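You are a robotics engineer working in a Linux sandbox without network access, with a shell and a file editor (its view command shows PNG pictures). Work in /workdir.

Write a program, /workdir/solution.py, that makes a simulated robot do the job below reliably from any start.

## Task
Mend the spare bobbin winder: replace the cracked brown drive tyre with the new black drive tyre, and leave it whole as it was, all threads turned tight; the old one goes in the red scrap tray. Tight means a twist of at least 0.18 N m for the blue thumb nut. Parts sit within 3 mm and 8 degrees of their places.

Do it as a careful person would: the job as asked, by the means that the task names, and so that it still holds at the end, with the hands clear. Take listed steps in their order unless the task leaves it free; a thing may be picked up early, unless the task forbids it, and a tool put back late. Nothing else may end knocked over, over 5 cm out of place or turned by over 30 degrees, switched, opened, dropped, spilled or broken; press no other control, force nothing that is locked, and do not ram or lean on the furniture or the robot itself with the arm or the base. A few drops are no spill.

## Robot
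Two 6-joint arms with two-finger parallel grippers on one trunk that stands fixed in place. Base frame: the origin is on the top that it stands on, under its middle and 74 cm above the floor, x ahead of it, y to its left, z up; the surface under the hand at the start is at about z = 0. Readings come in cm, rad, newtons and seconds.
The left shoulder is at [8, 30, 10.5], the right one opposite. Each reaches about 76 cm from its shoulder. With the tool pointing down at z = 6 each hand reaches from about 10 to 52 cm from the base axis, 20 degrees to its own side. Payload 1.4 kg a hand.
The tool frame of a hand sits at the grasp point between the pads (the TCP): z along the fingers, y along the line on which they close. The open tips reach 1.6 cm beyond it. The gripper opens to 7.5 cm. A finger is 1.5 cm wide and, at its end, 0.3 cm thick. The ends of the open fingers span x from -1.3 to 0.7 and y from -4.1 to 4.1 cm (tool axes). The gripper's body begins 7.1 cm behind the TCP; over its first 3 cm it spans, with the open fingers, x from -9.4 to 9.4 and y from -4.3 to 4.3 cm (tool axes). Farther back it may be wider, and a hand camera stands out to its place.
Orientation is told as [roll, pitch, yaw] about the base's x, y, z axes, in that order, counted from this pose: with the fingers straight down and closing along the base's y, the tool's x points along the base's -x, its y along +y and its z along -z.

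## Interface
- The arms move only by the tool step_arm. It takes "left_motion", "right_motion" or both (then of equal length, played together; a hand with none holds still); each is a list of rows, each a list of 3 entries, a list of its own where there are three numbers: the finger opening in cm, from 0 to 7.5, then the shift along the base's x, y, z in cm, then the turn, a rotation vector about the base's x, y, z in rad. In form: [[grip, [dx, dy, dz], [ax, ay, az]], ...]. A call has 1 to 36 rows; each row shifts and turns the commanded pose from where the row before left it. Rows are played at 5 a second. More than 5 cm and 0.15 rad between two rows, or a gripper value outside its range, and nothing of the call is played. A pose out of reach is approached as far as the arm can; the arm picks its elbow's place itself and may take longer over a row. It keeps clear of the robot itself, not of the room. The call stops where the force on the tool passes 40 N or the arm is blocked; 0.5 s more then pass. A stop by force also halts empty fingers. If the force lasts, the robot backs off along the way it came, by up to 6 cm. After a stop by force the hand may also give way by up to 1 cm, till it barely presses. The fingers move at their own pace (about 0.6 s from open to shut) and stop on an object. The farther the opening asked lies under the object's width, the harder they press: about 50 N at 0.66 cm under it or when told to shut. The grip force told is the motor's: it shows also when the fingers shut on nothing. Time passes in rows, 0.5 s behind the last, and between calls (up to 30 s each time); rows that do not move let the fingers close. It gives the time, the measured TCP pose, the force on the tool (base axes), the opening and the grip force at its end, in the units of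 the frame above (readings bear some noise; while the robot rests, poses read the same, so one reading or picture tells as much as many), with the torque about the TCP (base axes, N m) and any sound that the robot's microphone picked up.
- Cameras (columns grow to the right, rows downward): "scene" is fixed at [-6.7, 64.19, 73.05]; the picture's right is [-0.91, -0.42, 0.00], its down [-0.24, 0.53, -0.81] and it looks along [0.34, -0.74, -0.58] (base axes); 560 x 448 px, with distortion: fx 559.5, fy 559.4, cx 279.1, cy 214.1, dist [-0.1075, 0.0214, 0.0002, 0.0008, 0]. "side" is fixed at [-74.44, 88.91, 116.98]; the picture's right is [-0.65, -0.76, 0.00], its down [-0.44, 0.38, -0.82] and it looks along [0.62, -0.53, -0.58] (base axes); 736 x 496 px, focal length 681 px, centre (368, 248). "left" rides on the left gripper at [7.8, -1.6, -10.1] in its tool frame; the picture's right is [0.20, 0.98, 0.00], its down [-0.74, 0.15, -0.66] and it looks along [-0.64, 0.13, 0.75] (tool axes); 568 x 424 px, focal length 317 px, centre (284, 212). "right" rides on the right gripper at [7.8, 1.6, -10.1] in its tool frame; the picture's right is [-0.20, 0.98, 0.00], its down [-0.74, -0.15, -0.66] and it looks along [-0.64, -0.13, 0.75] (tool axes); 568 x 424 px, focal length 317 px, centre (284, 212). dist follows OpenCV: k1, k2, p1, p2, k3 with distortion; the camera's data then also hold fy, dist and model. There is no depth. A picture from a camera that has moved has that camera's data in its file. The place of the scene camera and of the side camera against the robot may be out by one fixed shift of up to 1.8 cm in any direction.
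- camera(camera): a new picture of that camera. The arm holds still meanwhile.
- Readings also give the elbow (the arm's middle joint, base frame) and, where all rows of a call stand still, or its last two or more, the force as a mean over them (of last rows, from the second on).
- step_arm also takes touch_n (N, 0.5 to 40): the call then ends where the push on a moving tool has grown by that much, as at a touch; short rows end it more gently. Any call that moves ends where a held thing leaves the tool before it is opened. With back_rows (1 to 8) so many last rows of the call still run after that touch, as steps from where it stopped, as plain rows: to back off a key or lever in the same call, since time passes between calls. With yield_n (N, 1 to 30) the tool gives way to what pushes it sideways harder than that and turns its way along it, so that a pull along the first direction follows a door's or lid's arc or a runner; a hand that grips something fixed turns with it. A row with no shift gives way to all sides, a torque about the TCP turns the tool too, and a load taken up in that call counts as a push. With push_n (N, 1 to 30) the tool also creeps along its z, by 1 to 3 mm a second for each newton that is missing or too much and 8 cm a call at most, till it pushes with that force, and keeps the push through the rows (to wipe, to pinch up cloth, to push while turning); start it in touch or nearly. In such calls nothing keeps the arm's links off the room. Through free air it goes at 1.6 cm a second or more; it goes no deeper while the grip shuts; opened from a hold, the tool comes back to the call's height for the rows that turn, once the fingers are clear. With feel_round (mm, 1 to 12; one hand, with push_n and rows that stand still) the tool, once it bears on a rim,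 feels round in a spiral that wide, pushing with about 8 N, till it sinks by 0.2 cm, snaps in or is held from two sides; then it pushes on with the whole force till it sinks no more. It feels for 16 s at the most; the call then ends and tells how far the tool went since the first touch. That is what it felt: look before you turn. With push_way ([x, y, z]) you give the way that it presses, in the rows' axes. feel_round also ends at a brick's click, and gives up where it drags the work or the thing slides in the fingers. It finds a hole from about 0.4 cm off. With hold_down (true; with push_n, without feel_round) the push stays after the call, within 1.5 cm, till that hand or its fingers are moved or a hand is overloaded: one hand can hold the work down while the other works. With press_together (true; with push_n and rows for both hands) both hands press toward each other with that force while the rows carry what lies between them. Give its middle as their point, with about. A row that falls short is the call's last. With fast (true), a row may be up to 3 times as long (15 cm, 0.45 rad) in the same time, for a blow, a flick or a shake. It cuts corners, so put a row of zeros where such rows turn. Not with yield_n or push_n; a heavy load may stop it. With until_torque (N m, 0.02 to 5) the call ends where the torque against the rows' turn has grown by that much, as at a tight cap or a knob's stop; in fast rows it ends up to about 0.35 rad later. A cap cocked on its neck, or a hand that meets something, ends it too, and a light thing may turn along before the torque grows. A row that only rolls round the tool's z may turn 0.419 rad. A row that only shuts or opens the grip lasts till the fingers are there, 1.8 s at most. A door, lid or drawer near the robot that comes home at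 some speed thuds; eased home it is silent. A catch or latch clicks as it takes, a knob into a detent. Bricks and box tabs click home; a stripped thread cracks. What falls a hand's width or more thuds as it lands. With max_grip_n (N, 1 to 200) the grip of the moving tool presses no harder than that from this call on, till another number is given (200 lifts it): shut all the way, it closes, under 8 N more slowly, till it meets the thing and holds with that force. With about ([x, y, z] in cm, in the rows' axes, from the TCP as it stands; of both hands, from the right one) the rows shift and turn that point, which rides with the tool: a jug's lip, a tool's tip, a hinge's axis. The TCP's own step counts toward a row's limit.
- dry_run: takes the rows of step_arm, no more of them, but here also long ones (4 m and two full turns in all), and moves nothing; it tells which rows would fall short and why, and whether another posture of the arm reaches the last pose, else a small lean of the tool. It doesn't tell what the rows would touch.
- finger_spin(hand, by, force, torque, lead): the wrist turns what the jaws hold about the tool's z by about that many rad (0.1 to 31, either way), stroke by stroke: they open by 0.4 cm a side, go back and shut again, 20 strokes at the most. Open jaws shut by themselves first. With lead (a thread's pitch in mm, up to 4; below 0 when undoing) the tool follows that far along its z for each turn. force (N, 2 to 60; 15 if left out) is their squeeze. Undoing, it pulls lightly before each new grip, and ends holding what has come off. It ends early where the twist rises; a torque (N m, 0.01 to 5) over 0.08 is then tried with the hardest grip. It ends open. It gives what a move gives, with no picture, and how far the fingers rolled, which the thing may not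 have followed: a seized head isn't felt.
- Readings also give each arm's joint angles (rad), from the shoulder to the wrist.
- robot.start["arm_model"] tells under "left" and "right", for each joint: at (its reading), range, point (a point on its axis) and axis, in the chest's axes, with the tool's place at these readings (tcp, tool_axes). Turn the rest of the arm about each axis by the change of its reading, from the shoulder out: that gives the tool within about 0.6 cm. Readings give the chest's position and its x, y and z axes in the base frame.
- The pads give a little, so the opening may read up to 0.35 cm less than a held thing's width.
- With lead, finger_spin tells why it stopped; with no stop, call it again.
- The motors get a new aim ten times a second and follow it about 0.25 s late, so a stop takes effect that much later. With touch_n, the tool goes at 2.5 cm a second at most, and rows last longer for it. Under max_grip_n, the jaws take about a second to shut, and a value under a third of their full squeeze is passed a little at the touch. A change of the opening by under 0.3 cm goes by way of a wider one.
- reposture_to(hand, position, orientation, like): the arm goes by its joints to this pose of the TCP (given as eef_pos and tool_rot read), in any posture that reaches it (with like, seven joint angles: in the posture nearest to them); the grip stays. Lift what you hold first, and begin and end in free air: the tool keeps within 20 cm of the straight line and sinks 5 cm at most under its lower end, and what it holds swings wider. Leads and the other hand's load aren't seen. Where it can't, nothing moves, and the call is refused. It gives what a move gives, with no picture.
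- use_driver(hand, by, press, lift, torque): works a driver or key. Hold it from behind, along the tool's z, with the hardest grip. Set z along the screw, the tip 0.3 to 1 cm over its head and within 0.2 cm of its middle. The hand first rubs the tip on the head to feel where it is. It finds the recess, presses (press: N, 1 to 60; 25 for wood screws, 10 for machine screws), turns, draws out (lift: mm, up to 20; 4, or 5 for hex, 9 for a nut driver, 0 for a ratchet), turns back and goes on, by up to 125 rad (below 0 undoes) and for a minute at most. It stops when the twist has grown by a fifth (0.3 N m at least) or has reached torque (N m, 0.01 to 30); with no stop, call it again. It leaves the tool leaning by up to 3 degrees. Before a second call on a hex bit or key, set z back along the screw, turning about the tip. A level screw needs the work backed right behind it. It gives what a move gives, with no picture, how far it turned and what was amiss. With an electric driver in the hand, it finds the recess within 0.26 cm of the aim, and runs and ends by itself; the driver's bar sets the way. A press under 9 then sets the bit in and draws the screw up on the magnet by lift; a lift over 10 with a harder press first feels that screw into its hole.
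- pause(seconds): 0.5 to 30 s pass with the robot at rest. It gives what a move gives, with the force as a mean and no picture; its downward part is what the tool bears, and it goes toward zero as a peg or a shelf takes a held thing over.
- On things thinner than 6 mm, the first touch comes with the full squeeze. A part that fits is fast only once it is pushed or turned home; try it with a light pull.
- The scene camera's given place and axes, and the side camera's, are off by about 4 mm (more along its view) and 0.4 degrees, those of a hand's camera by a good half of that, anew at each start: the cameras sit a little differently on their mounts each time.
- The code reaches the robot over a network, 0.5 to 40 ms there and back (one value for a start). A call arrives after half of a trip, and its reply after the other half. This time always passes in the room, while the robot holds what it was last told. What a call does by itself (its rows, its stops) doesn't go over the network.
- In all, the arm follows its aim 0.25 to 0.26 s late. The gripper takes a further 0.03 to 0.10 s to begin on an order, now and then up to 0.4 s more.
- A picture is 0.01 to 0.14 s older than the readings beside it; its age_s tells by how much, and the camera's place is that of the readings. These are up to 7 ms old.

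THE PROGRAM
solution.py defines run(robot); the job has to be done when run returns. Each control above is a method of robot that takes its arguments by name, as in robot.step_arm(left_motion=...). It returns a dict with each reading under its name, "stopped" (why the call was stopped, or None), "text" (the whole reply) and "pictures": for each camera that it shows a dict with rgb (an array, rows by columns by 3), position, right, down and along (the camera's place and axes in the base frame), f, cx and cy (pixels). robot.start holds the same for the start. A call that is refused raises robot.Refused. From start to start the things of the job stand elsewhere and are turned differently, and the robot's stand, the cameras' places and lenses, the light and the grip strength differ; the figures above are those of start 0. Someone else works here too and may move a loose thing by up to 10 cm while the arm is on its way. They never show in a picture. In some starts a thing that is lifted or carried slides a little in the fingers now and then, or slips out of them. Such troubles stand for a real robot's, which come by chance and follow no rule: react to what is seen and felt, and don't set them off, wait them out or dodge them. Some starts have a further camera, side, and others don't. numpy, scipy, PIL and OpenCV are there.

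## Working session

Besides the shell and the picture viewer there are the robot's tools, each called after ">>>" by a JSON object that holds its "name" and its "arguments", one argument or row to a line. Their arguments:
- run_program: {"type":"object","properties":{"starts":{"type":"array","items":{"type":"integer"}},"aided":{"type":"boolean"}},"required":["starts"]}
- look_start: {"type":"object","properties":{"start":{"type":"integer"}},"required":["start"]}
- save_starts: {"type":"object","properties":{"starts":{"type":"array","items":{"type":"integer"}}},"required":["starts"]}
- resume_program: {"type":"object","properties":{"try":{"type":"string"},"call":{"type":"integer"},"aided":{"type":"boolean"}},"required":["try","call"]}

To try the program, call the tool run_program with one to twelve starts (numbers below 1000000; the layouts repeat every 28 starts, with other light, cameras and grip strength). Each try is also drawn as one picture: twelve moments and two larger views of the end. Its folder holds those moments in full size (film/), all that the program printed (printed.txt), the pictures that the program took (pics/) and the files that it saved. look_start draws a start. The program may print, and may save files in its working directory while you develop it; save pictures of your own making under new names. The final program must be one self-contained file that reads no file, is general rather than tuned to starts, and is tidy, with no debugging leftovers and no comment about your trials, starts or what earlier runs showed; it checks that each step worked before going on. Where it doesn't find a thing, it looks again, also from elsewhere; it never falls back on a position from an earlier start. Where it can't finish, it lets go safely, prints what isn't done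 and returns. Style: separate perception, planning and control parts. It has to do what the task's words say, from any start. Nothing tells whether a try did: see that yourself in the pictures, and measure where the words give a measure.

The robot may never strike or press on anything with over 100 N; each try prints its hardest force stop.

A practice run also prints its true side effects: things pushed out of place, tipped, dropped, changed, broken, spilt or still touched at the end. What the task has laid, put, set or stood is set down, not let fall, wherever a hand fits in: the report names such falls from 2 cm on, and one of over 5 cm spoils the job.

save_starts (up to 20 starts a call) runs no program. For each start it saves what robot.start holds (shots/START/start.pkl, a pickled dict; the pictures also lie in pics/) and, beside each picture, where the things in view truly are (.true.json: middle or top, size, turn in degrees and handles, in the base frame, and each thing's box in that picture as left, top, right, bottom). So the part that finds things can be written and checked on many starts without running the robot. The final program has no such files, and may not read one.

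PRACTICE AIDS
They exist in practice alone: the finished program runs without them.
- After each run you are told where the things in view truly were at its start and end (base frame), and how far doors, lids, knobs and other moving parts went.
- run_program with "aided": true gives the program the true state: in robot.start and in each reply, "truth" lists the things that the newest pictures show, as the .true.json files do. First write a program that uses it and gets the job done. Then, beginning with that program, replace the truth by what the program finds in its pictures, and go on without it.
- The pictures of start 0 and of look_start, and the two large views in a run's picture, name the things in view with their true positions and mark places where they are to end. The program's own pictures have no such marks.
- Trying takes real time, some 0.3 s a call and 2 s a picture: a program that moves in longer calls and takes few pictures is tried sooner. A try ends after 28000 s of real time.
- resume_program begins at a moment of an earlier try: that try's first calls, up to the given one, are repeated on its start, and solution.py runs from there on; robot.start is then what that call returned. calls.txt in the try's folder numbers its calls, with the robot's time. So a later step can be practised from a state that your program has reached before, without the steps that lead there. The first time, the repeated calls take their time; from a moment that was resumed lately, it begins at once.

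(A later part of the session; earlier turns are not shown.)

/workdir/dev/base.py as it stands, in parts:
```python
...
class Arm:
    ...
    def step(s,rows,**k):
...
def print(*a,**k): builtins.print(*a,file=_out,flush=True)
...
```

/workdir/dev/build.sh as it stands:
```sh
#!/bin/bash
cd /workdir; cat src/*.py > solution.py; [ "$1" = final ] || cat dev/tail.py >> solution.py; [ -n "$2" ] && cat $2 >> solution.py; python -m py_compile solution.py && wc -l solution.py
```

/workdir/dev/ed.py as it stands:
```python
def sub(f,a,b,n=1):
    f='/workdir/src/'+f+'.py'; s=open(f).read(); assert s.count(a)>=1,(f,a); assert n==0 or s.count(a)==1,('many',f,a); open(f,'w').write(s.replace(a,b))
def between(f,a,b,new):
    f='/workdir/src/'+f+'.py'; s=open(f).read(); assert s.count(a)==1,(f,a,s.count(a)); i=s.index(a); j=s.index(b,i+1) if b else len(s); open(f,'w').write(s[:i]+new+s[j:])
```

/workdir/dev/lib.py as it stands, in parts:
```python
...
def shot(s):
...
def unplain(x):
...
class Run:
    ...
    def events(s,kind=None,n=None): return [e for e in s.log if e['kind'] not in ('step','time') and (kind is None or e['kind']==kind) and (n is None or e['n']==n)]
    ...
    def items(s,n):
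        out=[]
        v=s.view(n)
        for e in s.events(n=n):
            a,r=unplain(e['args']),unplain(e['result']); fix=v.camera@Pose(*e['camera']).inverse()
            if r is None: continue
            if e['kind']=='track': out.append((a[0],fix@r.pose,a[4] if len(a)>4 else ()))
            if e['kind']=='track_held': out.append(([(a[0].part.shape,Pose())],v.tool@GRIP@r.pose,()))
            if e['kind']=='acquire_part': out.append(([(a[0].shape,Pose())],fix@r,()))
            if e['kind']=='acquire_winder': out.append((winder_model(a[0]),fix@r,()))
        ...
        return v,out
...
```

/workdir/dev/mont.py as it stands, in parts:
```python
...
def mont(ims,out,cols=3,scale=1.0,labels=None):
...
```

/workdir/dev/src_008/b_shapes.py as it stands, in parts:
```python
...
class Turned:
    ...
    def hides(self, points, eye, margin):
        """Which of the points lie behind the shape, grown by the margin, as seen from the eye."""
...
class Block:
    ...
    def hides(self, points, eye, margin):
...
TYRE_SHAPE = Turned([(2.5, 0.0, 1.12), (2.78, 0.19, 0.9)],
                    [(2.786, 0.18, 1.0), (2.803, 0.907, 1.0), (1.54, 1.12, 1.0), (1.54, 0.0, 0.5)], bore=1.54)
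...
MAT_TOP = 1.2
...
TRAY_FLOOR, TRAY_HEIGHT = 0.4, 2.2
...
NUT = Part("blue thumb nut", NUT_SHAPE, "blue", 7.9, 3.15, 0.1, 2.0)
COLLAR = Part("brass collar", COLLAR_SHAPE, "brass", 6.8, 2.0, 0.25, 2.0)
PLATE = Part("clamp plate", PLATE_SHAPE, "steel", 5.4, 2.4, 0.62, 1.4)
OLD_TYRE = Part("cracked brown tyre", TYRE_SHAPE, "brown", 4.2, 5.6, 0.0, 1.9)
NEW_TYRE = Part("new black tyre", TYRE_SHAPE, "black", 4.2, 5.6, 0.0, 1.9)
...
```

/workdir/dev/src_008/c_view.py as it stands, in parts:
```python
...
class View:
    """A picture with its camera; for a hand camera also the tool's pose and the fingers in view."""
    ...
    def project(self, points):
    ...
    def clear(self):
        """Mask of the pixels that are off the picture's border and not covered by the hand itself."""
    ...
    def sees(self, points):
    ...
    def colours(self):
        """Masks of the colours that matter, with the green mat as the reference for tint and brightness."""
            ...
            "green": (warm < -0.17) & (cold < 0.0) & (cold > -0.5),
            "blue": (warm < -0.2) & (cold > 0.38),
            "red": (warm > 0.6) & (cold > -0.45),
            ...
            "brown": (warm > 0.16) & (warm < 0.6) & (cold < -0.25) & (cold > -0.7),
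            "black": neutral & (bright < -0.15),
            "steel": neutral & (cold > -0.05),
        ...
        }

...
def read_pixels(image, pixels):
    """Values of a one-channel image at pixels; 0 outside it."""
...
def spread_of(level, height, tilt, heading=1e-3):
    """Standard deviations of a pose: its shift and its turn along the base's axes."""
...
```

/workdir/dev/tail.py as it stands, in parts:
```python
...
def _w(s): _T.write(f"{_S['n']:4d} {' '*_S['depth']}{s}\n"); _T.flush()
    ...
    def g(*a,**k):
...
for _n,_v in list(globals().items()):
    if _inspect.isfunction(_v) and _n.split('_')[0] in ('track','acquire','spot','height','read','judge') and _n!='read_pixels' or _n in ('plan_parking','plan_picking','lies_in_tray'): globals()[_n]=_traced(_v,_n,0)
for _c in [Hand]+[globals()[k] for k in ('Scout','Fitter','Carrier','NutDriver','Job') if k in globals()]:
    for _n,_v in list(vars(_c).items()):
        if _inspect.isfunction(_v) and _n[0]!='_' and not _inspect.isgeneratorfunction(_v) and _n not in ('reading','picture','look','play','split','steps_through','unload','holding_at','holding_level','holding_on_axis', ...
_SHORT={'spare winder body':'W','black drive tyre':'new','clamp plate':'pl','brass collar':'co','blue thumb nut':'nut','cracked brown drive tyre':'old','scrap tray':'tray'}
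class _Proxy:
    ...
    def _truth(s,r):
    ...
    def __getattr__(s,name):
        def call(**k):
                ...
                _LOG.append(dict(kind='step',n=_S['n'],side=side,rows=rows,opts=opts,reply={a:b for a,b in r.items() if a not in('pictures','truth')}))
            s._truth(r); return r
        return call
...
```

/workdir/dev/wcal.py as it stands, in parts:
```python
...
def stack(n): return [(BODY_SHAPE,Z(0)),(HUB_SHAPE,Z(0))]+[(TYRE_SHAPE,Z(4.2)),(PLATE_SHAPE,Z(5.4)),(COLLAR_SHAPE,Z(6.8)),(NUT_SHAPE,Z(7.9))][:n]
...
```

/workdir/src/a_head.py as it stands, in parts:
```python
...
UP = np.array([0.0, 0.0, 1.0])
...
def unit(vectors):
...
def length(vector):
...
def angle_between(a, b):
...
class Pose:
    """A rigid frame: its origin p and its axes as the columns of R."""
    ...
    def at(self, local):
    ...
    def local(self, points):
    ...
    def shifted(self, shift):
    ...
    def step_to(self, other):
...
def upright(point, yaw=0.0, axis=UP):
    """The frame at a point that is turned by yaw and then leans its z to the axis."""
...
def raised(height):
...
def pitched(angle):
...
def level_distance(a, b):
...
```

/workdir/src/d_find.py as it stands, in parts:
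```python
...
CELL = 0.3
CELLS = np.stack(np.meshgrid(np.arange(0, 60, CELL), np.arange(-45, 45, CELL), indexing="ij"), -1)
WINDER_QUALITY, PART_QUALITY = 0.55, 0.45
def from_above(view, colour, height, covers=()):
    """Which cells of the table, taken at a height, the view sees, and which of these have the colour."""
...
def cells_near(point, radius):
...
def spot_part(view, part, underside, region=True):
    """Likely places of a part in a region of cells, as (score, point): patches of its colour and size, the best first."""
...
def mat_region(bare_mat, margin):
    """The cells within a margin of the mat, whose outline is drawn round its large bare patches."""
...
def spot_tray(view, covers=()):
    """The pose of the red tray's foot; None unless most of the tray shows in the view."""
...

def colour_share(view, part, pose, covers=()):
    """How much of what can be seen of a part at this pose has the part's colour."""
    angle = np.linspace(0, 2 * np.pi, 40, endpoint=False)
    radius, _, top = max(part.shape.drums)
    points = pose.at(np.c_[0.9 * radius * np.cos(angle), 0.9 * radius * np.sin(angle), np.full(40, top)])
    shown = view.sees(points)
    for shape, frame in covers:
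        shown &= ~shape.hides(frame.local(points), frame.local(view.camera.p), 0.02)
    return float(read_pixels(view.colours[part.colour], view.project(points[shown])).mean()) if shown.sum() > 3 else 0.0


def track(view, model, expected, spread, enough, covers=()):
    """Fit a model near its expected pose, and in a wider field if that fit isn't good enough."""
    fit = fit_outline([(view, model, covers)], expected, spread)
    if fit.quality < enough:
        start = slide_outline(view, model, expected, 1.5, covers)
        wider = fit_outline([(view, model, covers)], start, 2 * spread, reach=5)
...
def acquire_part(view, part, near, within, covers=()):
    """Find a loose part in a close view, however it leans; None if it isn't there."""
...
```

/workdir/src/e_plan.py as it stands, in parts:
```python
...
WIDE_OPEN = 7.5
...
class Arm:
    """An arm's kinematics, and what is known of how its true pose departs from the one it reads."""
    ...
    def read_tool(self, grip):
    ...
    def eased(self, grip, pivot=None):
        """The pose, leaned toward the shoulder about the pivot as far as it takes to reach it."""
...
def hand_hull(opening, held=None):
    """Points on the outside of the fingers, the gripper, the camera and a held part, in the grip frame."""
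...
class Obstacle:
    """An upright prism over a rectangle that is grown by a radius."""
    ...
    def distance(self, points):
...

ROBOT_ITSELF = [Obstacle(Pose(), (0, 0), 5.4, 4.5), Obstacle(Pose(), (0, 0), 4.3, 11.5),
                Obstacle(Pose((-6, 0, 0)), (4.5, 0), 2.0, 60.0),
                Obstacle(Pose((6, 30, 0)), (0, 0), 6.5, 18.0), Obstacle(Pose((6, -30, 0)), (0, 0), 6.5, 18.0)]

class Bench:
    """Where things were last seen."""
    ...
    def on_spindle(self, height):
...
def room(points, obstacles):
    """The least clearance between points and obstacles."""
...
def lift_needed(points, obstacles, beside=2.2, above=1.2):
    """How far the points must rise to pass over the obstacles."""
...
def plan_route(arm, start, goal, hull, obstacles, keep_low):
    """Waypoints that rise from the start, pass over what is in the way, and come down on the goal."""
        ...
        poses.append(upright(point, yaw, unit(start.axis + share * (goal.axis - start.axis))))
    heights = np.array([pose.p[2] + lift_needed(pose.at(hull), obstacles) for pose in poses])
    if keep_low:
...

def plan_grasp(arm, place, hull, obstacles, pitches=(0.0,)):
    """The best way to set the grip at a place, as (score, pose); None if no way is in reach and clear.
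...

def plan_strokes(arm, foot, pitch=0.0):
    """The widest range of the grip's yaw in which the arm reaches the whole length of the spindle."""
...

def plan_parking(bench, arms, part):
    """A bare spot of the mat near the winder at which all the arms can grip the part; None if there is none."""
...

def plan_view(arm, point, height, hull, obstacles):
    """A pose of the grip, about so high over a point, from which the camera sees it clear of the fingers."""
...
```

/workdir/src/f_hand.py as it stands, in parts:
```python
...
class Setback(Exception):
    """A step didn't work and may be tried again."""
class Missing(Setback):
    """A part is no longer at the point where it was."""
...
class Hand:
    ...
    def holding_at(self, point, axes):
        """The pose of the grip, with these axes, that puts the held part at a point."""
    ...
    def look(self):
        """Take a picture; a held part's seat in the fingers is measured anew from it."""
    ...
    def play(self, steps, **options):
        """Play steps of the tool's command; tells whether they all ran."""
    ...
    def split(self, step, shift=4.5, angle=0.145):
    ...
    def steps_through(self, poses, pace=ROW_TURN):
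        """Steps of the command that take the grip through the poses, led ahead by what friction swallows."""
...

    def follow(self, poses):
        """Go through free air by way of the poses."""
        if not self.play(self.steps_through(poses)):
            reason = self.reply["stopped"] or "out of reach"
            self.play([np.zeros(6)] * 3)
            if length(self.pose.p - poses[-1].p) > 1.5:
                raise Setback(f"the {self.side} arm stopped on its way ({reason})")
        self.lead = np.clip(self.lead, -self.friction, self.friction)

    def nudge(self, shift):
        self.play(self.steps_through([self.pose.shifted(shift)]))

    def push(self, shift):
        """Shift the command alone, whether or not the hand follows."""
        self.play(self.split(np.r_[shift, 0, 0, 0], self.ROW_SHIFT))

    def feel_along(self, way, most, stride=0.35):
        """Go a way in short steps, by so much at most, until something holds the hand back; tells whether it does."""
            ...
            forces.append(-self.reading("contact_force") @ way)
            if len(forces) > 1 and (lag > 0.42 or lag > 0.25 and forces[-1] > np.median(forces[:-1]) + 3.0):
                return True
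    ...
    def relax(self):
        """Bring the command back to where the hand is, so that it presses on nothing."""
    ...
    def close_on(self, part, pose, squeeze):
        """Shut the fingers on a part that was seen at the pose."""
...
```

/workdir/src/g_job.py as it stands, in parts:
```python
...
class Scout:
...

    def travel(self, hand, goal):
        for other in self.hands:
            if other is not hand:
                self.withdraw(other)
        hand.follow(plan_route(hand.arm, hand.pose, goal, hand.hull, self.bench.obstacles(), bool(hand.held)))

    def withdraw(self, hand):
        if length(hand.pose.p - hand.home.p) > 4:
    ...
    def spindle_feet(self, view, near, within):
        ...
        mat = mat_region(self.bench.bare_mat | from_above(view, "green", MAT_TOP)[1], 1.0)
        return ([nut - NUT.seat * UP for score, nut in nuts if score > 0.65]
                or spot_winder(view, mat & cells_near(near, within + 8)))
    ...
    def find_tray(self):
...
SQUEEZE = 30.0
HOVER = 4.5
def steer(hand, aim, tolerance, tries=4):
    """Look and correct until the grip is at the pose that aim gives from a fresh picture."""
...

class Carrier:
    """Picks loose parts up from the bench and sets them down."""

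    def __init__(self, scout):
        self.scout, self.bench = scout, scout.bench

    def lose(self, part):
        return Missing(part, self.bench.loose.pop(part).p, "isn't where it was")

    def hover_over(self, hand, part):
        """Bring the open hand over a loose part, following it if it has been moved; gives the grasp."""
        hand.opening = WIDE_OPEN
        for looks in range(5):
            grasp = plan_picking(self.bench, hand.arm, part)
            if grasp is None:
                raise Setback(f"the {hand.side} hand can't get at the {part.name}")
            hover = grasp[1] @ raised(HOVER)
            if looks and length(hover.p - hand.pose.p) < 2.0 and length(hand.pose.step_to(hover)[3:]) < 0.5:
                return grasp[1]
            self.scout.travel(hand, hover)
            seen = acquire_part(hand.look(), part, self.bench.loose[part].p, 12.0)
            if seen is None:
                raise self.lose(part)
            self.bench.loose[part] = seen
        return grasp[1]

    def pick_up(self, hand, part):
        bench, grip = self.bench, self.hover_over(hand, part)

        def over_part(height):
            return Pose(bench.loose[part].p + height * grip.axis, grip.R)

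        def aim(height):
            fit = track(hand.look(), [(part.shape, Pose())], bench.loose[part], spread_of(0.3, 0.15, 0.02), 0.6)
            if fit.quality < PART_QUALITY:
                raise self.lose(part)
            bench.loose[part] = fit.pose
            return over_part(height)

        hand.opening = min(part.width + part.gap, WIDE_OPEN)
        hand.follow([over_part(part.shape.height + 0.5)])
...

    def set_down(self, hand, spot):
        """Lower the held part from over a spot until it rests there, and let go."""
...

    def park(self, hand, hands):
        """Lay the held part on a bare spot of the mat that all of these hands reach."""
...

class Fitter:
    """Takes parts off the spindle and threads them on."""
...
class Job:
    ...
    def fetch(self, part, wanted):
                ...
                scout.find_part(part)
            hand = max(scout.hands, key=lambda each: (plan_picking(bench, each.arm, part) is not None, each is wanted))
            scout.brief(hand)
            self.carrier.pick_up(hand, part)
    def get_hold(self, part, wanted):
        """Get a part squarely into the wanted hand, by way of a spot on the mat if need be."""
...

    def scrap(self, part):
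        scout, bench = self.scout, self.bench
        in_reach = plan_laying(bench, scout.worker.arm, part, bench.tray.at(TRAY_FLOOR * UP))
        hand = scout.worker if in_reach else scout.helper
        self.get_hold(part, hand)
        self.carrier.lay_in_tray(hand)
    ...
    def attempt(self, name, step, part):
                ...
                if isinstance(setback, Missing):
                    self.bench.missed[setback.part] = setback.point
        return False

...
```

```bash
cd /workdir && python - <<'E'
exec(open('dev/ed.py').read())
sub('c_view','''"blue": (warm < -0.2) & (cold > 0.38),''','''"blue": (warm < -0.12) & (cold > 0.28),''')
sub('c_view','''neutral & (bright < -0.15)''','''neutral & (bright < -0.05)''')
between('d_find','def colour_share','def track(','''def colour_share(view, part, pose, covers=()):
    """How much of the top or of the side of a part at this pose shows the part's colour."""
    angle = np.linspace(0, 2 * np.pi, 40, endpoint=False)
    radius, bottom, top = max(part.shape.drums)
    shares = [0.0]
    for out, height in ((0.85 * radius, top), (radius, (bottom + top) / 2)):
        points = pose.at(np.c_[out * np.cos(angle), out * np.sin(angle), np.full(40, height)])
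        shown = view.sees(points)
        for shape, frame in list(covers) + [(part.shape, pose)] * (height < top):
            shown &= ~shape.hides(frame.local(points), frame.local(view.camera.p), -0.02)
        if shown.sum() > 5:
            shares.append(read_pixels(view.colours[part.colour], view.project(points[shown])).mean())
    return float(max(shares))


''')
between('e_plan','def plan_grasp(','def plan_strokes','''def plan_grasps(arm, place, hull, obstacles, pitches):
    """The ways to set the grip at a place that are in reach and clear, as (score, pose), the best first.

    pitches: angles about the line on which the fingers close; the first is the one wished for.
    """
    grasps, bearing = [], arm.bearing(place.p)
    bulk, outward = np.linalg.norm(hull, axis=1) > 7, 1.5 * unit(place.p - arm.base)
    for pitch in pitches:
        for twist in np.linspace(-1.8, 1.8, 25):
            grip = upright(place.p, bearing + twist, place.axis) @ pitched(pitch)
            if arm.margin(grip) < 0:
                continue
            margin = min(arm.margin(grip.shifted(shift)) for shift in (-outward, outward, outward + 5 * UP))
            points = grip.at(hull)
            clearance = min(room(points, obstacles), room(points, ROBOT_ITSELF) - 1.0, points[bulk, 2].min() - MAT_TOP - 1.0)
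            if margin > 0 and clearance > 0.15:
                awkward = 0.3 * abs(twist) + 8 * abs(grip.R[2, 1]) + 10 * abs(pitch - pitches[0])
                grasps.append((min(clearance, 2.5) + 6 * min(margin, 0.2) - awkward, grip))
    return sorted(grasps, key=lambda grasp: -grasp[0])


def plan_picking(bench, arm, part):
    """The grasps of a loose part; the hand pitches against the part only where it can't get at it squarely."""
    pose = bench.loose[part]
    place = pose @ raised(part.tip_height)
    if angle_between(place.axis, UP) < 0.12:
        place = Pose(place.p)
    obstacles = [thing for thing in bench.obstacles(but=part) if thing.top > pose.p[2] + 0.9]
    return plan_grasps(arm, place, hand_hull(part.width + part.gap), obstacles, (0, 0.2, -0.2, 0.4, -0.4, 0.6, 0.8))


def plan_laying(arm, part, spot, obstacles, pitch=0.0):
    """The grasps with which a part, held at a pitch, is laid on a spot; where the reach is short it may lean a little."""
    pitches = [*np.linspace(pitch, 0, int(abs(pitch) / 0.1) + 1), -0.2]
    return plan_grasps(arm, Pose(spot + part.tip_height * UP), hand_hull(part.width + part.gap), obstacles, pitches)


''')
between('e_plan','def plan_parking','def plan_view','''def plan_parking(bench, arms, part, obstacles):
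    """A bare spot of the mat near the winder at which all the arms can grip the part; None if there is none."""
    bare = cv2.morphologyEx(bench.bare_mat.astype(np.uint8), cv2.MORPH_CLOSE, np.ones((3, 3), np.uint8))
    free = CELL * cv2.distanceTransform(bare, cv2.DIST_L2, 5)
    for thing in obstacles:
        free = np.minimum(free, thing.distance(CELLS))
    spots, free = CELLS[::4, ::4].reshape(-1, 2), free[::4, ::4].ravel() - part.shape.radius
    merit = np.minimum(free, 3.5) - 0.1 * np.linalg.norm(spots - bench.winder.p[:2], axis=1)
    for arm in arms:
        merit -= 0.25 * np.maximum(np.linalg.norm(spots - arm.base[:2], axis=1) - 40, 0)
    choices = []
    for index in [index for index in np.argsort(-merit) if free[index] > 0.8][:150]:
        grasps = [plan_laying(arm, part, np.r_[spots[index], MAT_TOP], obstacles) for arm in arms]
        if all(grasps):
            choices.append((merit[index] + min(each[0][0] for each in grasps), index))
        if len(choices) == 20:
            break
    return np.r_[spots[max(choices)[1]], MAT_TOP] if choices else None


''')
# hand
sub('f_hand','''    def nudge(self''','''    def reaches(self, poses):
        """Ask the robot, without moving, whether the arm can go by way of the poses."""
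        stride = 1 + len(poses) // self.MOST_ROWS
        tools = [self.read_tool] + [self.arm.read_tool(pose) for pose in poses[::-stride][::-1]]
        steps = [before.step_to(after) for before, after in zip(tools, tools[1:])]
        rows = [[float(self.opening), step[:3].tolist(), step[3:].tolist()] for step in steps]
        return "fall short" not in self.robot.dry_run(**{f"{self.side}_motion": rows})["text"]

    def nudge(self''')
between('f_hand','    def follow(self','    def reaches','''    def follow(self, poses):
        """Go through free air by way of the poses; one that is just out of reach is passed by."""
        poses = [self.arm.eased(pose) for pose in poses]
        for _ in range(3):
            if self.play(self.steps_through(poses)):
                self.lead = np.clip(self.lead, -self.friction, self.friction)
                return
            stopped = self.reply["stopped"]
            gaps = [length(self.pose.step_to(pose) * (1, 1, 1, 10, 10, 10)) for pose in poses]
            poses = poses[np.argmin(gaps) + 2:] or poses[-1:]
            if stopped:
                break
        if gaps[-1] > 1.5:
            raise Setback(f"the {self.side} arm stopped on its way ({stopped or 'out of reach'})")

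''')
sub('f_hand','''(lag > 0.42 or lag > 0.25 and''','''(lag > 1.25 * stride or lag > 0.7 * stride and''')
# scout
between('g_job','    def travel(self','    def withdraw','''    def route(self, hand, goal):
        """Take the other hand out of the way, and give this one's waypoints to a goal."""
        for other in self.hands:
            if other is not hand:
                self.withdraw(other)
        return plan_route(hand.arm, hand.pose, goal, hand.hull, self.bench.obstacles(), bool(hand.held))

    def travel(self, hand, goal):
        hand.follow(self.route(hand, goal))

''')
sub('e_plan','lift_needed(pose.at(hull), obstacles) for pose in poses])','lift_needed(pose.at(hull), obstacles + TRUNK) for pose in poses])')
sub('e_plan','''ROBOT_ITSELF = [Obstacle(Pose(), (0, 0), 5.4, 4.5), Obstacle(Pose(), (0, 0), 4.3, 11.5),
                Obstacle(Pose((-6, 0, 0)), (4.5, 0), 2.0, 60.0),
                Obstacle(Pose((6, 30, 0)), (0, 0), 6.5, 18.0), Obstacle(Pose((6, -30, 0)), (0, 0), 6.5, 18.0)]''','''TRUNK = [Obstacle(Pose(), (0, 0), 5.4, 4.5), Obstacle(Pose(), (0, 0), 4.3, 11.5)]
MAST = Obstacle(Pose((-6, 0, 0)), (4.5, 0), 2.0, 60.0)
SHOULDERS = [Obstacle(Pose((6, y, 0)), (0, 0), 6.5, 18.0) for y in (-30, 30)]
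ROBOT_ITSELF = [*TRUNK, MAST, *SHOULDERS]''')
between('g_job','class Carrier','    def set_down','''class Carrier:
    """Picks loose parts up from the bench and sets them down."""

    def __init__(self, scout):
        self.scout, self.bench = scout, scout.bench
        self.failed_grasps = []

    def feasible(self, hand, grasps):
        """The best of the grasps that the arm can really go to, those like one that failed last; None if there is none."""
        def failures(grasp):
            return sum(length(grasp[1].step_to(other) * (1, 1, 1, 4, 4, 4)) < 2.0 for other in self.failed_grasps)

        for _, grip in sorted(grasps, key=failures)[:25]:
            if hand.reaches(self.scout.route(hand, grip @ raised(HOVER)) + [grip @ raised(-1.0)]):
                return grip
        return None

    def grasp_for(self, hand, part):
        return self.feasible(hand, plan_picking(self.bench, hand.arm, part))

    def hover_over(self, hand, part):
        """Bring the open hand over a loose part, following it if it has been moved; gives the grasp."""
        hand.opening = WIDE_OPEN
        for _ in range(5):
            grip, expected = self.grasp_for(hand, part), self.bench.loose[part]
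            if grip is None:
                raise Setback(f"the {hand.side} hand can't get at the {part.name}")
            self.scout.travel(hand, grip @ raised(HOVER))
            seen = acquire_part(hand.look(), part, expected.p, 12.0)
            if seen is None:
                raise Missing(part, expected.p, "isn't where it was")
            self.bench.loose[part] = seen
            if length(seen.p - expected.p) < 1.5 and angle_between(seen.axis, expected.axis) < 0.1:
                break
        return grip

    def pick_up(self, hand, part):
        bench, grip = self.bench, self.hover_over(hand, part)

        def over_part(height):
            return Pose(bench.loose[part].p + height * grip.axis, grip.R)

        def aim(height):
            fit = track(hand.look(), [(part.shape, Pose())], bench.loose[part], spread_of(0.3, 0.15, 0.02), 0.6)
            if fit.quality < PART_QUALITY:
                raise Missing(part, bench.loose[part].p, "isn't where it was")
            bench.loose[part] = fit.pose
            return over_part(height)

        hand.opening = min(part.width + part.gap, WIDE_OPEN)
        hand.follow([over_part(part.shape.height + 0.6)])
        steer(hand, lambda: aim(part.shape.height + 0.5), 0.25)
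        self.failed_grasps.append(grip)
        hand.follow([over_part(part.tip_height + 0.4)])
        hand.feel_along(-grip.axis, over_part(part.tip_height - 0.2).local(hand.pose.p)[2])
        hand.relax()
        miss = hand.pose.local(aim(part.tip_height).p)
        if abs(miss[0]) > 0.3 + 0.06 * part.width or not -0.4 < miss[2] < 0.85:
            raise Setback(f"the fingers didn't get round the {part.name}")
        hand.close_on(part, bench.loose[part], SQUEEZE)
        del bench.loose[part]
        hand.follow([hand.pose.shifted(2.0 * UP)])
        hand.look()
        self.failed_grasps.clear()

    def carry_over(self, hand, spot):
        """Carry the held part to where it can be lowered on to a spot, and look down; None if it can't get there."""
        grip = self.feasible(hand, plan_laying(hand.arm, hand.held.part, spot, self.bench.obstacles(), hand.held.pitch))
        if grip is None:
            return None
        self.scout.travel(hand, hand.holding_at(spot + 3.5 * UP, grip.R))
        return hand.look()

''')
between('g_job','    def park(self','class Fitter','''    def parking_spot(self, part, hands):
        """Where to lay a part; the small ones leave room for passing a tyre from hand to hand, if they can."""
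        obstacles, arms = self.bench.obstacles(), [hand.arm for hand in hands]
        if part.shape is not TYRE_SHAPE:
            passing = plan_parking(self.bench, [hand.arm for hand in self.scout.hands], OLD_TYRE, obstacles)
            if passing is not None:
                kept = Obstacle(Pose(passing), (0, 0), TYRE_SHAPE.radius + 0.5, MAT_TOP + TYRE_SHAPE.height)
                spot = plan_parking(self.bench, arms, part, obstacles + [kept])
                if spot is not None:
                    return spot
        return plan_parking(self.bench, arms, part, obstacles)

    def park(self, hand, hands):
        """Lay the held part on a bare spot of the mat that all of these hands reach."""
        part = hand.held.part
        for _ in range(6):
            spot = self.parking_spot(part, hands)
            if spot is None:
                break
            view = self.carry_over(hand, spot)
            if view is None:
                self.bench.bare_mat &= ~cells_near(spot, 1.0)
                continue
            seen, green = from_above(view, "green", MAT_TOP, hand.covers)
            under = seen & cells_near(spot, part.shape.radius + 0.8)
            if np.sum(under & ~green) <= 0.1 * np.sum(under):
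                return self.set_down(hand, spot)
            self.bench.bare_mat &= green | ~(seen & cells_near(spot, 8.0))
        raise Setback(f"there is no room on the mat for the {part.name}")

    def lay_in_tray(self, hand):
        """Lay the held tyre in the middle of the tray."""
        for _ in range(4):
            expected = self.bench.tray
            view = self.carry_over(hand, expected.at(TRAY_FLOOR * UP))
            if view is None:
                raise Setback(f"the {hand.side} hand doesn't reach the tray")
            tray = spot_tray(view, hand.covers)
            if tray is None:
                self.scout.find_tray()
                continue
            self.bench.tray = tray
            if level_distance(tray.p, expected.p) < 1.5:
                return self.set_down(hand, tray.at(TRAY_FLOOR * UP))
        raise Setback("the tray isn't where it was")


''')
sub('g_job','''            hand = max(scout.hands, key=lambda each: (plan_picking(bench, each.arm, part) is not None, each is wanted))
''','''            hand = wanted if self.carrier.grasp_for(wanted, part) else scout.other(wanted)
''')
sub('g_job','''        for other in self.hands:
            if other is not hand:
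                self.withdraw(other)
        return plan_route''','''        self.withdraw(self.other(hand))
        return plan_route''')
sub('g_job','''    def route(self''','''    def other(self, hand):
        return self.helper if hand is self.worker else self.worker

    def route(self''')
between('g_job','    def scrap(self','        self.get_hold(part, hand)','''    def scrap(self, part):
        scout, bench = self.scout, self.bench
        grasps = plan_laying(scout.worker.arm, part, bench.tray.at(TRAY_FLOOR * UP), bench.obstacles(but=part))
        hand = scout.worker if self.carrier.feasible(scout.worker, grasps) else scout.helper
''')
sub('g_job','''                    self.bench.missed[setback.part] = setback.point
''','''                    self.bench.loose.pop(setback.part, None)
                    self.bench.missed[setback.part] = setback.point
''')
E
cat > dev/t_plan.py <<'E'
exec(open('/workdir/dev/lib.py').read())
from types import SimpleNamespace as NS
ims=[]
for s in range(28):
    d,th=shot(s); arms=[Arm(d['arm_model'][k],np.array(d['chest position'])) for k in('left','right')]
    b=Bench(); b.winder=upright(np.r_[th['blue thumb nut']['centre'][:2],1.2],np.radians(th['spare winder body']['yaw'])); T=th['scrap tray']
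    b.tray=upright(np.r_[T['top'][:2],1.2],np.radians(T['yaw']))
    v=View(d['pictures']['scene']); n=spot_part(v,NUT,9.1,cells_near(CELLS.mean((0,1)),24)); v.camera=v.camera.shifted(b.on_spindle(7.9).p-n[0][1])
    b.bare_mat|=from_above(v,'green',MAT_TOP)[1]
    t=th['black drive tyre']; a=np.radians(t['tilt']); ax=np.array([-np.sin(a),0,np.cos(a)])
    b.loose[NEW_TYRE]=upright(np.array(t['centre'])-0.6*ax,0,ax)
    w=sorted(range(2),key=lambda i:abs(level_distance(arms[i].base,b.winder.p)-33))[0]
    hands=[NS(arm=a) for a in arms]; c=Carrier(NS(bench=b,hands=hands))
    f=lambda g: ' - ' if not g else f'{g[0][0]:.1f}'
    out=f"{s} {[round(x[0],2) for x in n]} {[round(x[0],2) for x in spot_part(v,NEW_TYRE,MAT_TOP,mat_region(b.bare_mat,6))]} {'LR'[w]} tray {f(plan_laying(arms[w],OLD_TYRE,b.tray.at(TRAY_FLOOR*UP),b.obstacles()))} |"; t0=time.time()
    for p in (NUT,COLLAR,PLATE,OLD_TYRE):
        del b.stack[p]; sp=c.parking_spot(p,hands if p is OLD_TYRE else [hands[w]])
        if sp is not None: b.loose[p]=Pose(sp)
        else: out+=' NONE'
    for p in b.loose: out+=' '+f(plan_picking(b,arms[w],p))+('/'+f(plan_picking(b,arms[1-w],p)) if p.shape is TYRE_SHAPE else '')
    print(out,round(time.time()-t0))
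    px=v.project(np.dstack([CELLS,np.full(CELLS.shape[:2],1.2)])).astype(np.float32)
    im=cv2.remap(np.ascontiguousarray(v.rgb[:,:,::-1]),px,None,cv2.INTER_LINEAR)
    for p,q in b.loose.items(): cv2.circle(im,(int((q.p[1]+45)/CELL),int(q.p[0]/CELL)),int(p.shape.radius/CELL),(0,255,255),1)
    ims.append(np.ascontiguousarray(im[20:180,20:230][::-1,::-1]))
mont(ims,'/workdir/pics/m.png',7,1.0,[str(i) for i in range(28)])
E
python dev/t_plan.py
```

```text
0 [0.96] [0.86, 0.59, 0.5] R tray 2.3 | 1.5/1.9 3.4 3.5 3.7 2.6/2.5 11
1 [0.98, 0.6, 0.54] [0.93, 0.45, 0.31] L tray -0.1 | 2.5/2.5 3.7 2.7 3.0 2.8/2.8 10
2 [0.98] [0.84, 0.56] L tray 0.2 | 3.2/3.5 2.9 3.4 1.9 3.4/3.4 9
3 [0.98, 0.68] [0.92, 0.51, 0.34] L tray  -  | 3.0/3.5 2.9 3.1 2.5 3.5/3.4 10
4 [0.98, 0.41] [0.87, 0.6] L tray -0.1 | 1.1/3.2 2.7 2.7 1.4 3.6/3.7 9
5 [0.99, 0.62] [0.96, 0.54, 0.47] L tray -0.1 | 3.5/3.7 3.1 3.1 3.7 3.7/3.7 9
6 [0.96] [0.92, 0.61, 0.41] R tray 2.3 | 3.7/3.7 3.6 3.5 3.7 3.4/3.4 9
7 [0.98] [0.91, 0.45] L tray  -  | 3.5/3.7 3.0 3.6 3.5 2.6/2.7 11
8 [0.96, 0.54, 0.31] [0.87, 0.51, 0.39] L tray -0.1 | 3.7/3.5 3.5 3.5 3.7 3.7/3.7 11
9 [1.0] [0.94, 0.42, 0.36] R tray 2.3 | 3.6/3.3 3.3 2.8 3.7 3.1/3.2 12
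10 [0.99] [0.96, 0.43, 0.4] L tray 0.0 | 3.5/2.9 2.3 2.7 2.2 2.3/1.9 32
11 [1.0] [0.96, 0.52, 0.37] L tray  -  | 3.6/3.0 3.1 3.2 2.8 3.7/3.7 12
12 [0.95] [0.9, 0.66, 0.38] L tray  -  | 3.6/3.5 2.3 2.7 3.2 2.3/2.5 12
13 [0.96] [0.9] L tray 0.1 | 2.0/2.3 2.9 2.8 2.8 2.4/2.2 10
14 [0.97, 0.6] [0.87, 0.58, 0.57] L tray  -  | -2.1/-2.9 2.5 2.4 1.7 3.7/3.7 9
15 [0.98, 0.68] [0.86, 0.45, 0.31] R tray 2.3 | 2.0/0.6 3.1 3.4 3.4 3.7/3.7 9
16 [0.95] [0.94, 0.5] L tray 2.3 | 1.3/3.2 1.9 1.9 2.6 2.5/3.2 10
17 [0.99, 0.57] [0.95, 0.49, 0.46] L tray  -  | -3.0/-3.6 2.7 3.6 2.9 3.7/3.7 13
18 [0.98] [0.84, 0.41, 0.36] L tray -0.5 | 2.2/3.7 3.6 2.8 3.7 3.2/3.0 10
19 [0.95] [0.88, 0.67, 0.49] L tray  -  | 2.4/3.0 3.1 2.6 2.9 2.6/2.6 8
20 [0.94] [0.66, 0.47, 0.41] L tray 2.1 | 2.9/2.8 3.7 3.5 2.7 3.7/3.5 9
21 [0.95, 0.51] [0.9, 0.56, 0.41] L tray  -  | 3.0/2.8 3.4 2.9 3.1 3.4/3.7 9
22 [0.98] [0.94, 0.5, 0.44] L tray  -  | 3.3/3.4 3.0 3.1 2.8 3.6/3.4 9
23 [0.94] [0.96, 0.66, 0.47] L tray 2.3 | 3.2/2.9 1.8 3.3 2.9 2.0/2.1 14
24 [0.94] [0.89, 0.31] L tray -0.3 | 3.5/3.1 3.2 2.8 3.7 3.2/3.4 10
25 [0.9] [0.85, 0.64, 0.57] L tray -0.4 | 2.2/2.2 1.6 1.3 1.6 1.6/1.6 20
26 [0.96] [0.91, 0.62, 0.38] L tray -0.4 | 1.3/1.2 2.7 2.7 3.2 3.1/3.6 8
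27 [0.99, 0.63] [0.88] L tray 0.7 | -0.1/0.7 3.4 2.8 3.2 2.6/2.8 9
```

View /workdir/pics/m.png

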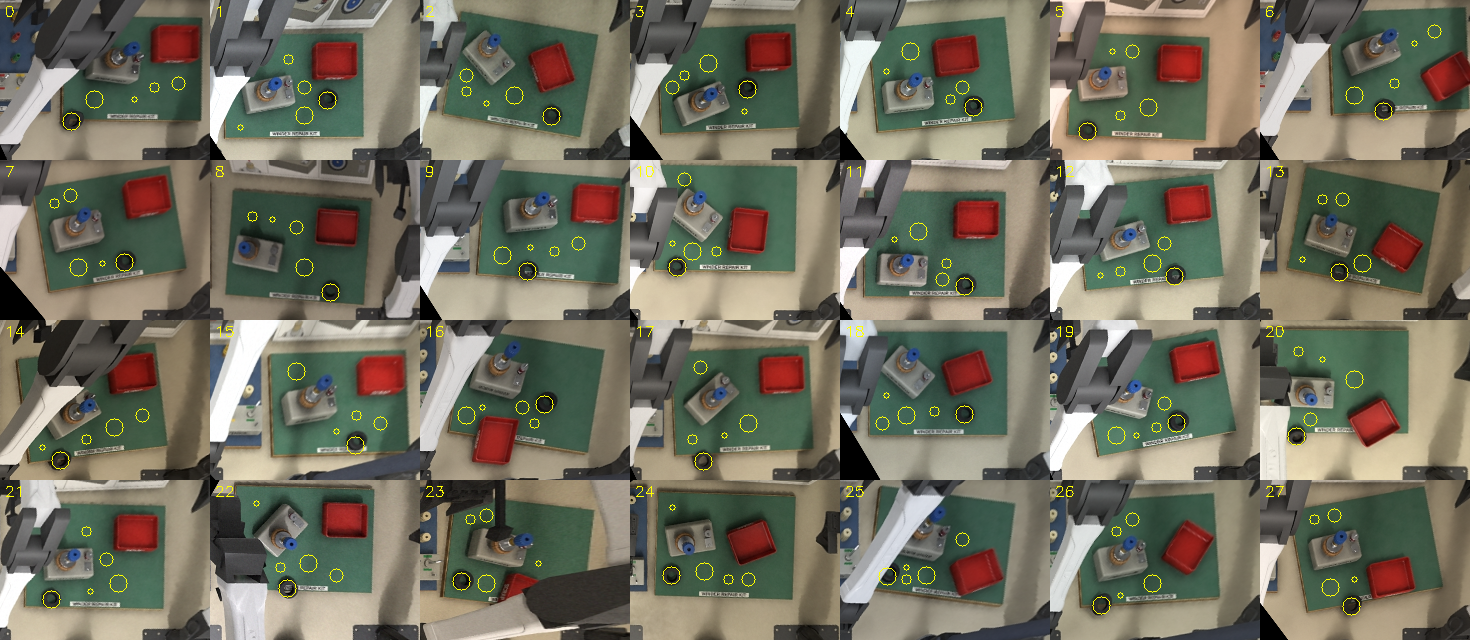

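```bash
cd /workdir && sed -i 's/if score > 0.65\]/if score > 0.75]/' src/g_job.py && sed -i "s/'choose_worker',/'choose_worker','other','route','reaches','parking_spot','spindle_feet','likely_places','take_hold','leave_on_spindle',/; s/'plan_parking','plan_picking',/'plan_parking',/" dev/tail.py && python - <<'E'
s=open('/workdir/dev/tail.py').read()
s=s.replace("            s._truth(r); return r","            if name=='dry_run' and 'fall short' in r['text']: _w('. dry '+r['text'][20:150])\n            s._truth(r); return r")
open('/workdir/dev/tail.py','w').write(s)
E
dev/build.sh; head -3 runs/009_start14/calls.txt; cat > dev/t_held.py <<'E'
exec(open('/workdir/dev/lib.py').read())
for d in sorted(glob.glob('runs/'+sys.argv[1]+'*')):
    R=Run(sys.argv[1]+'.'+d.split('start')[1]); out=''
    for e in R.events('track_held'):
        h=unplain(e['args'])[0]; r=unplain(e['result']); s=h.pose.step_to(r.pose)
        if length(s[:3])>0.3 or length(s[3:])>0.08 or r.quality<0.6: out+=f" {e['n']}:{h.part.colour}({s[0]:.1f},{s[2]:.1f},p{s[4]:.2f})q{r.quality:.2f}"
    q=[unplain(e['result']).quality for e in R.events('track') if len(e['args'][0])>1]
    print(d[5:],'side' if glob.glob(d+'/pics/*side*') else '-',np.percentile(q,[0,5,50]),out.replace('0.','.'))
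E
python dev/t_held.py 010
```

```text
1946 solution.py
1 0.1 s dry_run
2 0.1 s dry_run
3 0.1 s dry_run
010_start28 side [0.69 0.75 0.85] 
010_start30 side [0.68 0.71 0.85] 
010_start34 side [0.66 0.7  0.83] 
010_start42 side [0.7  0.71 0.8 ]  261:black(-.0,.1,p.04)q.56 263:black(-.0,.0,p-.00)q.51
010_start44 side [0.66 0.69 0.8 ] 
010_start45 side [0.72 0.74 0.82] 
010_start46 side [0.68 0.72 0.84] 
010_start48 side [0.67 0.76 0.8 ]  215:black(-.0,-.7,p.02)q.80 335:brass(-.0,-.0,p.01)q.60
010_start50 side [0.79 0.83 0.86] 
010_start51 side [0.71 0.76 0.85] 
010_start53 side [0.66 0.69 0.82] 
010_start55 side [0.68 0.68 0.83] 
```

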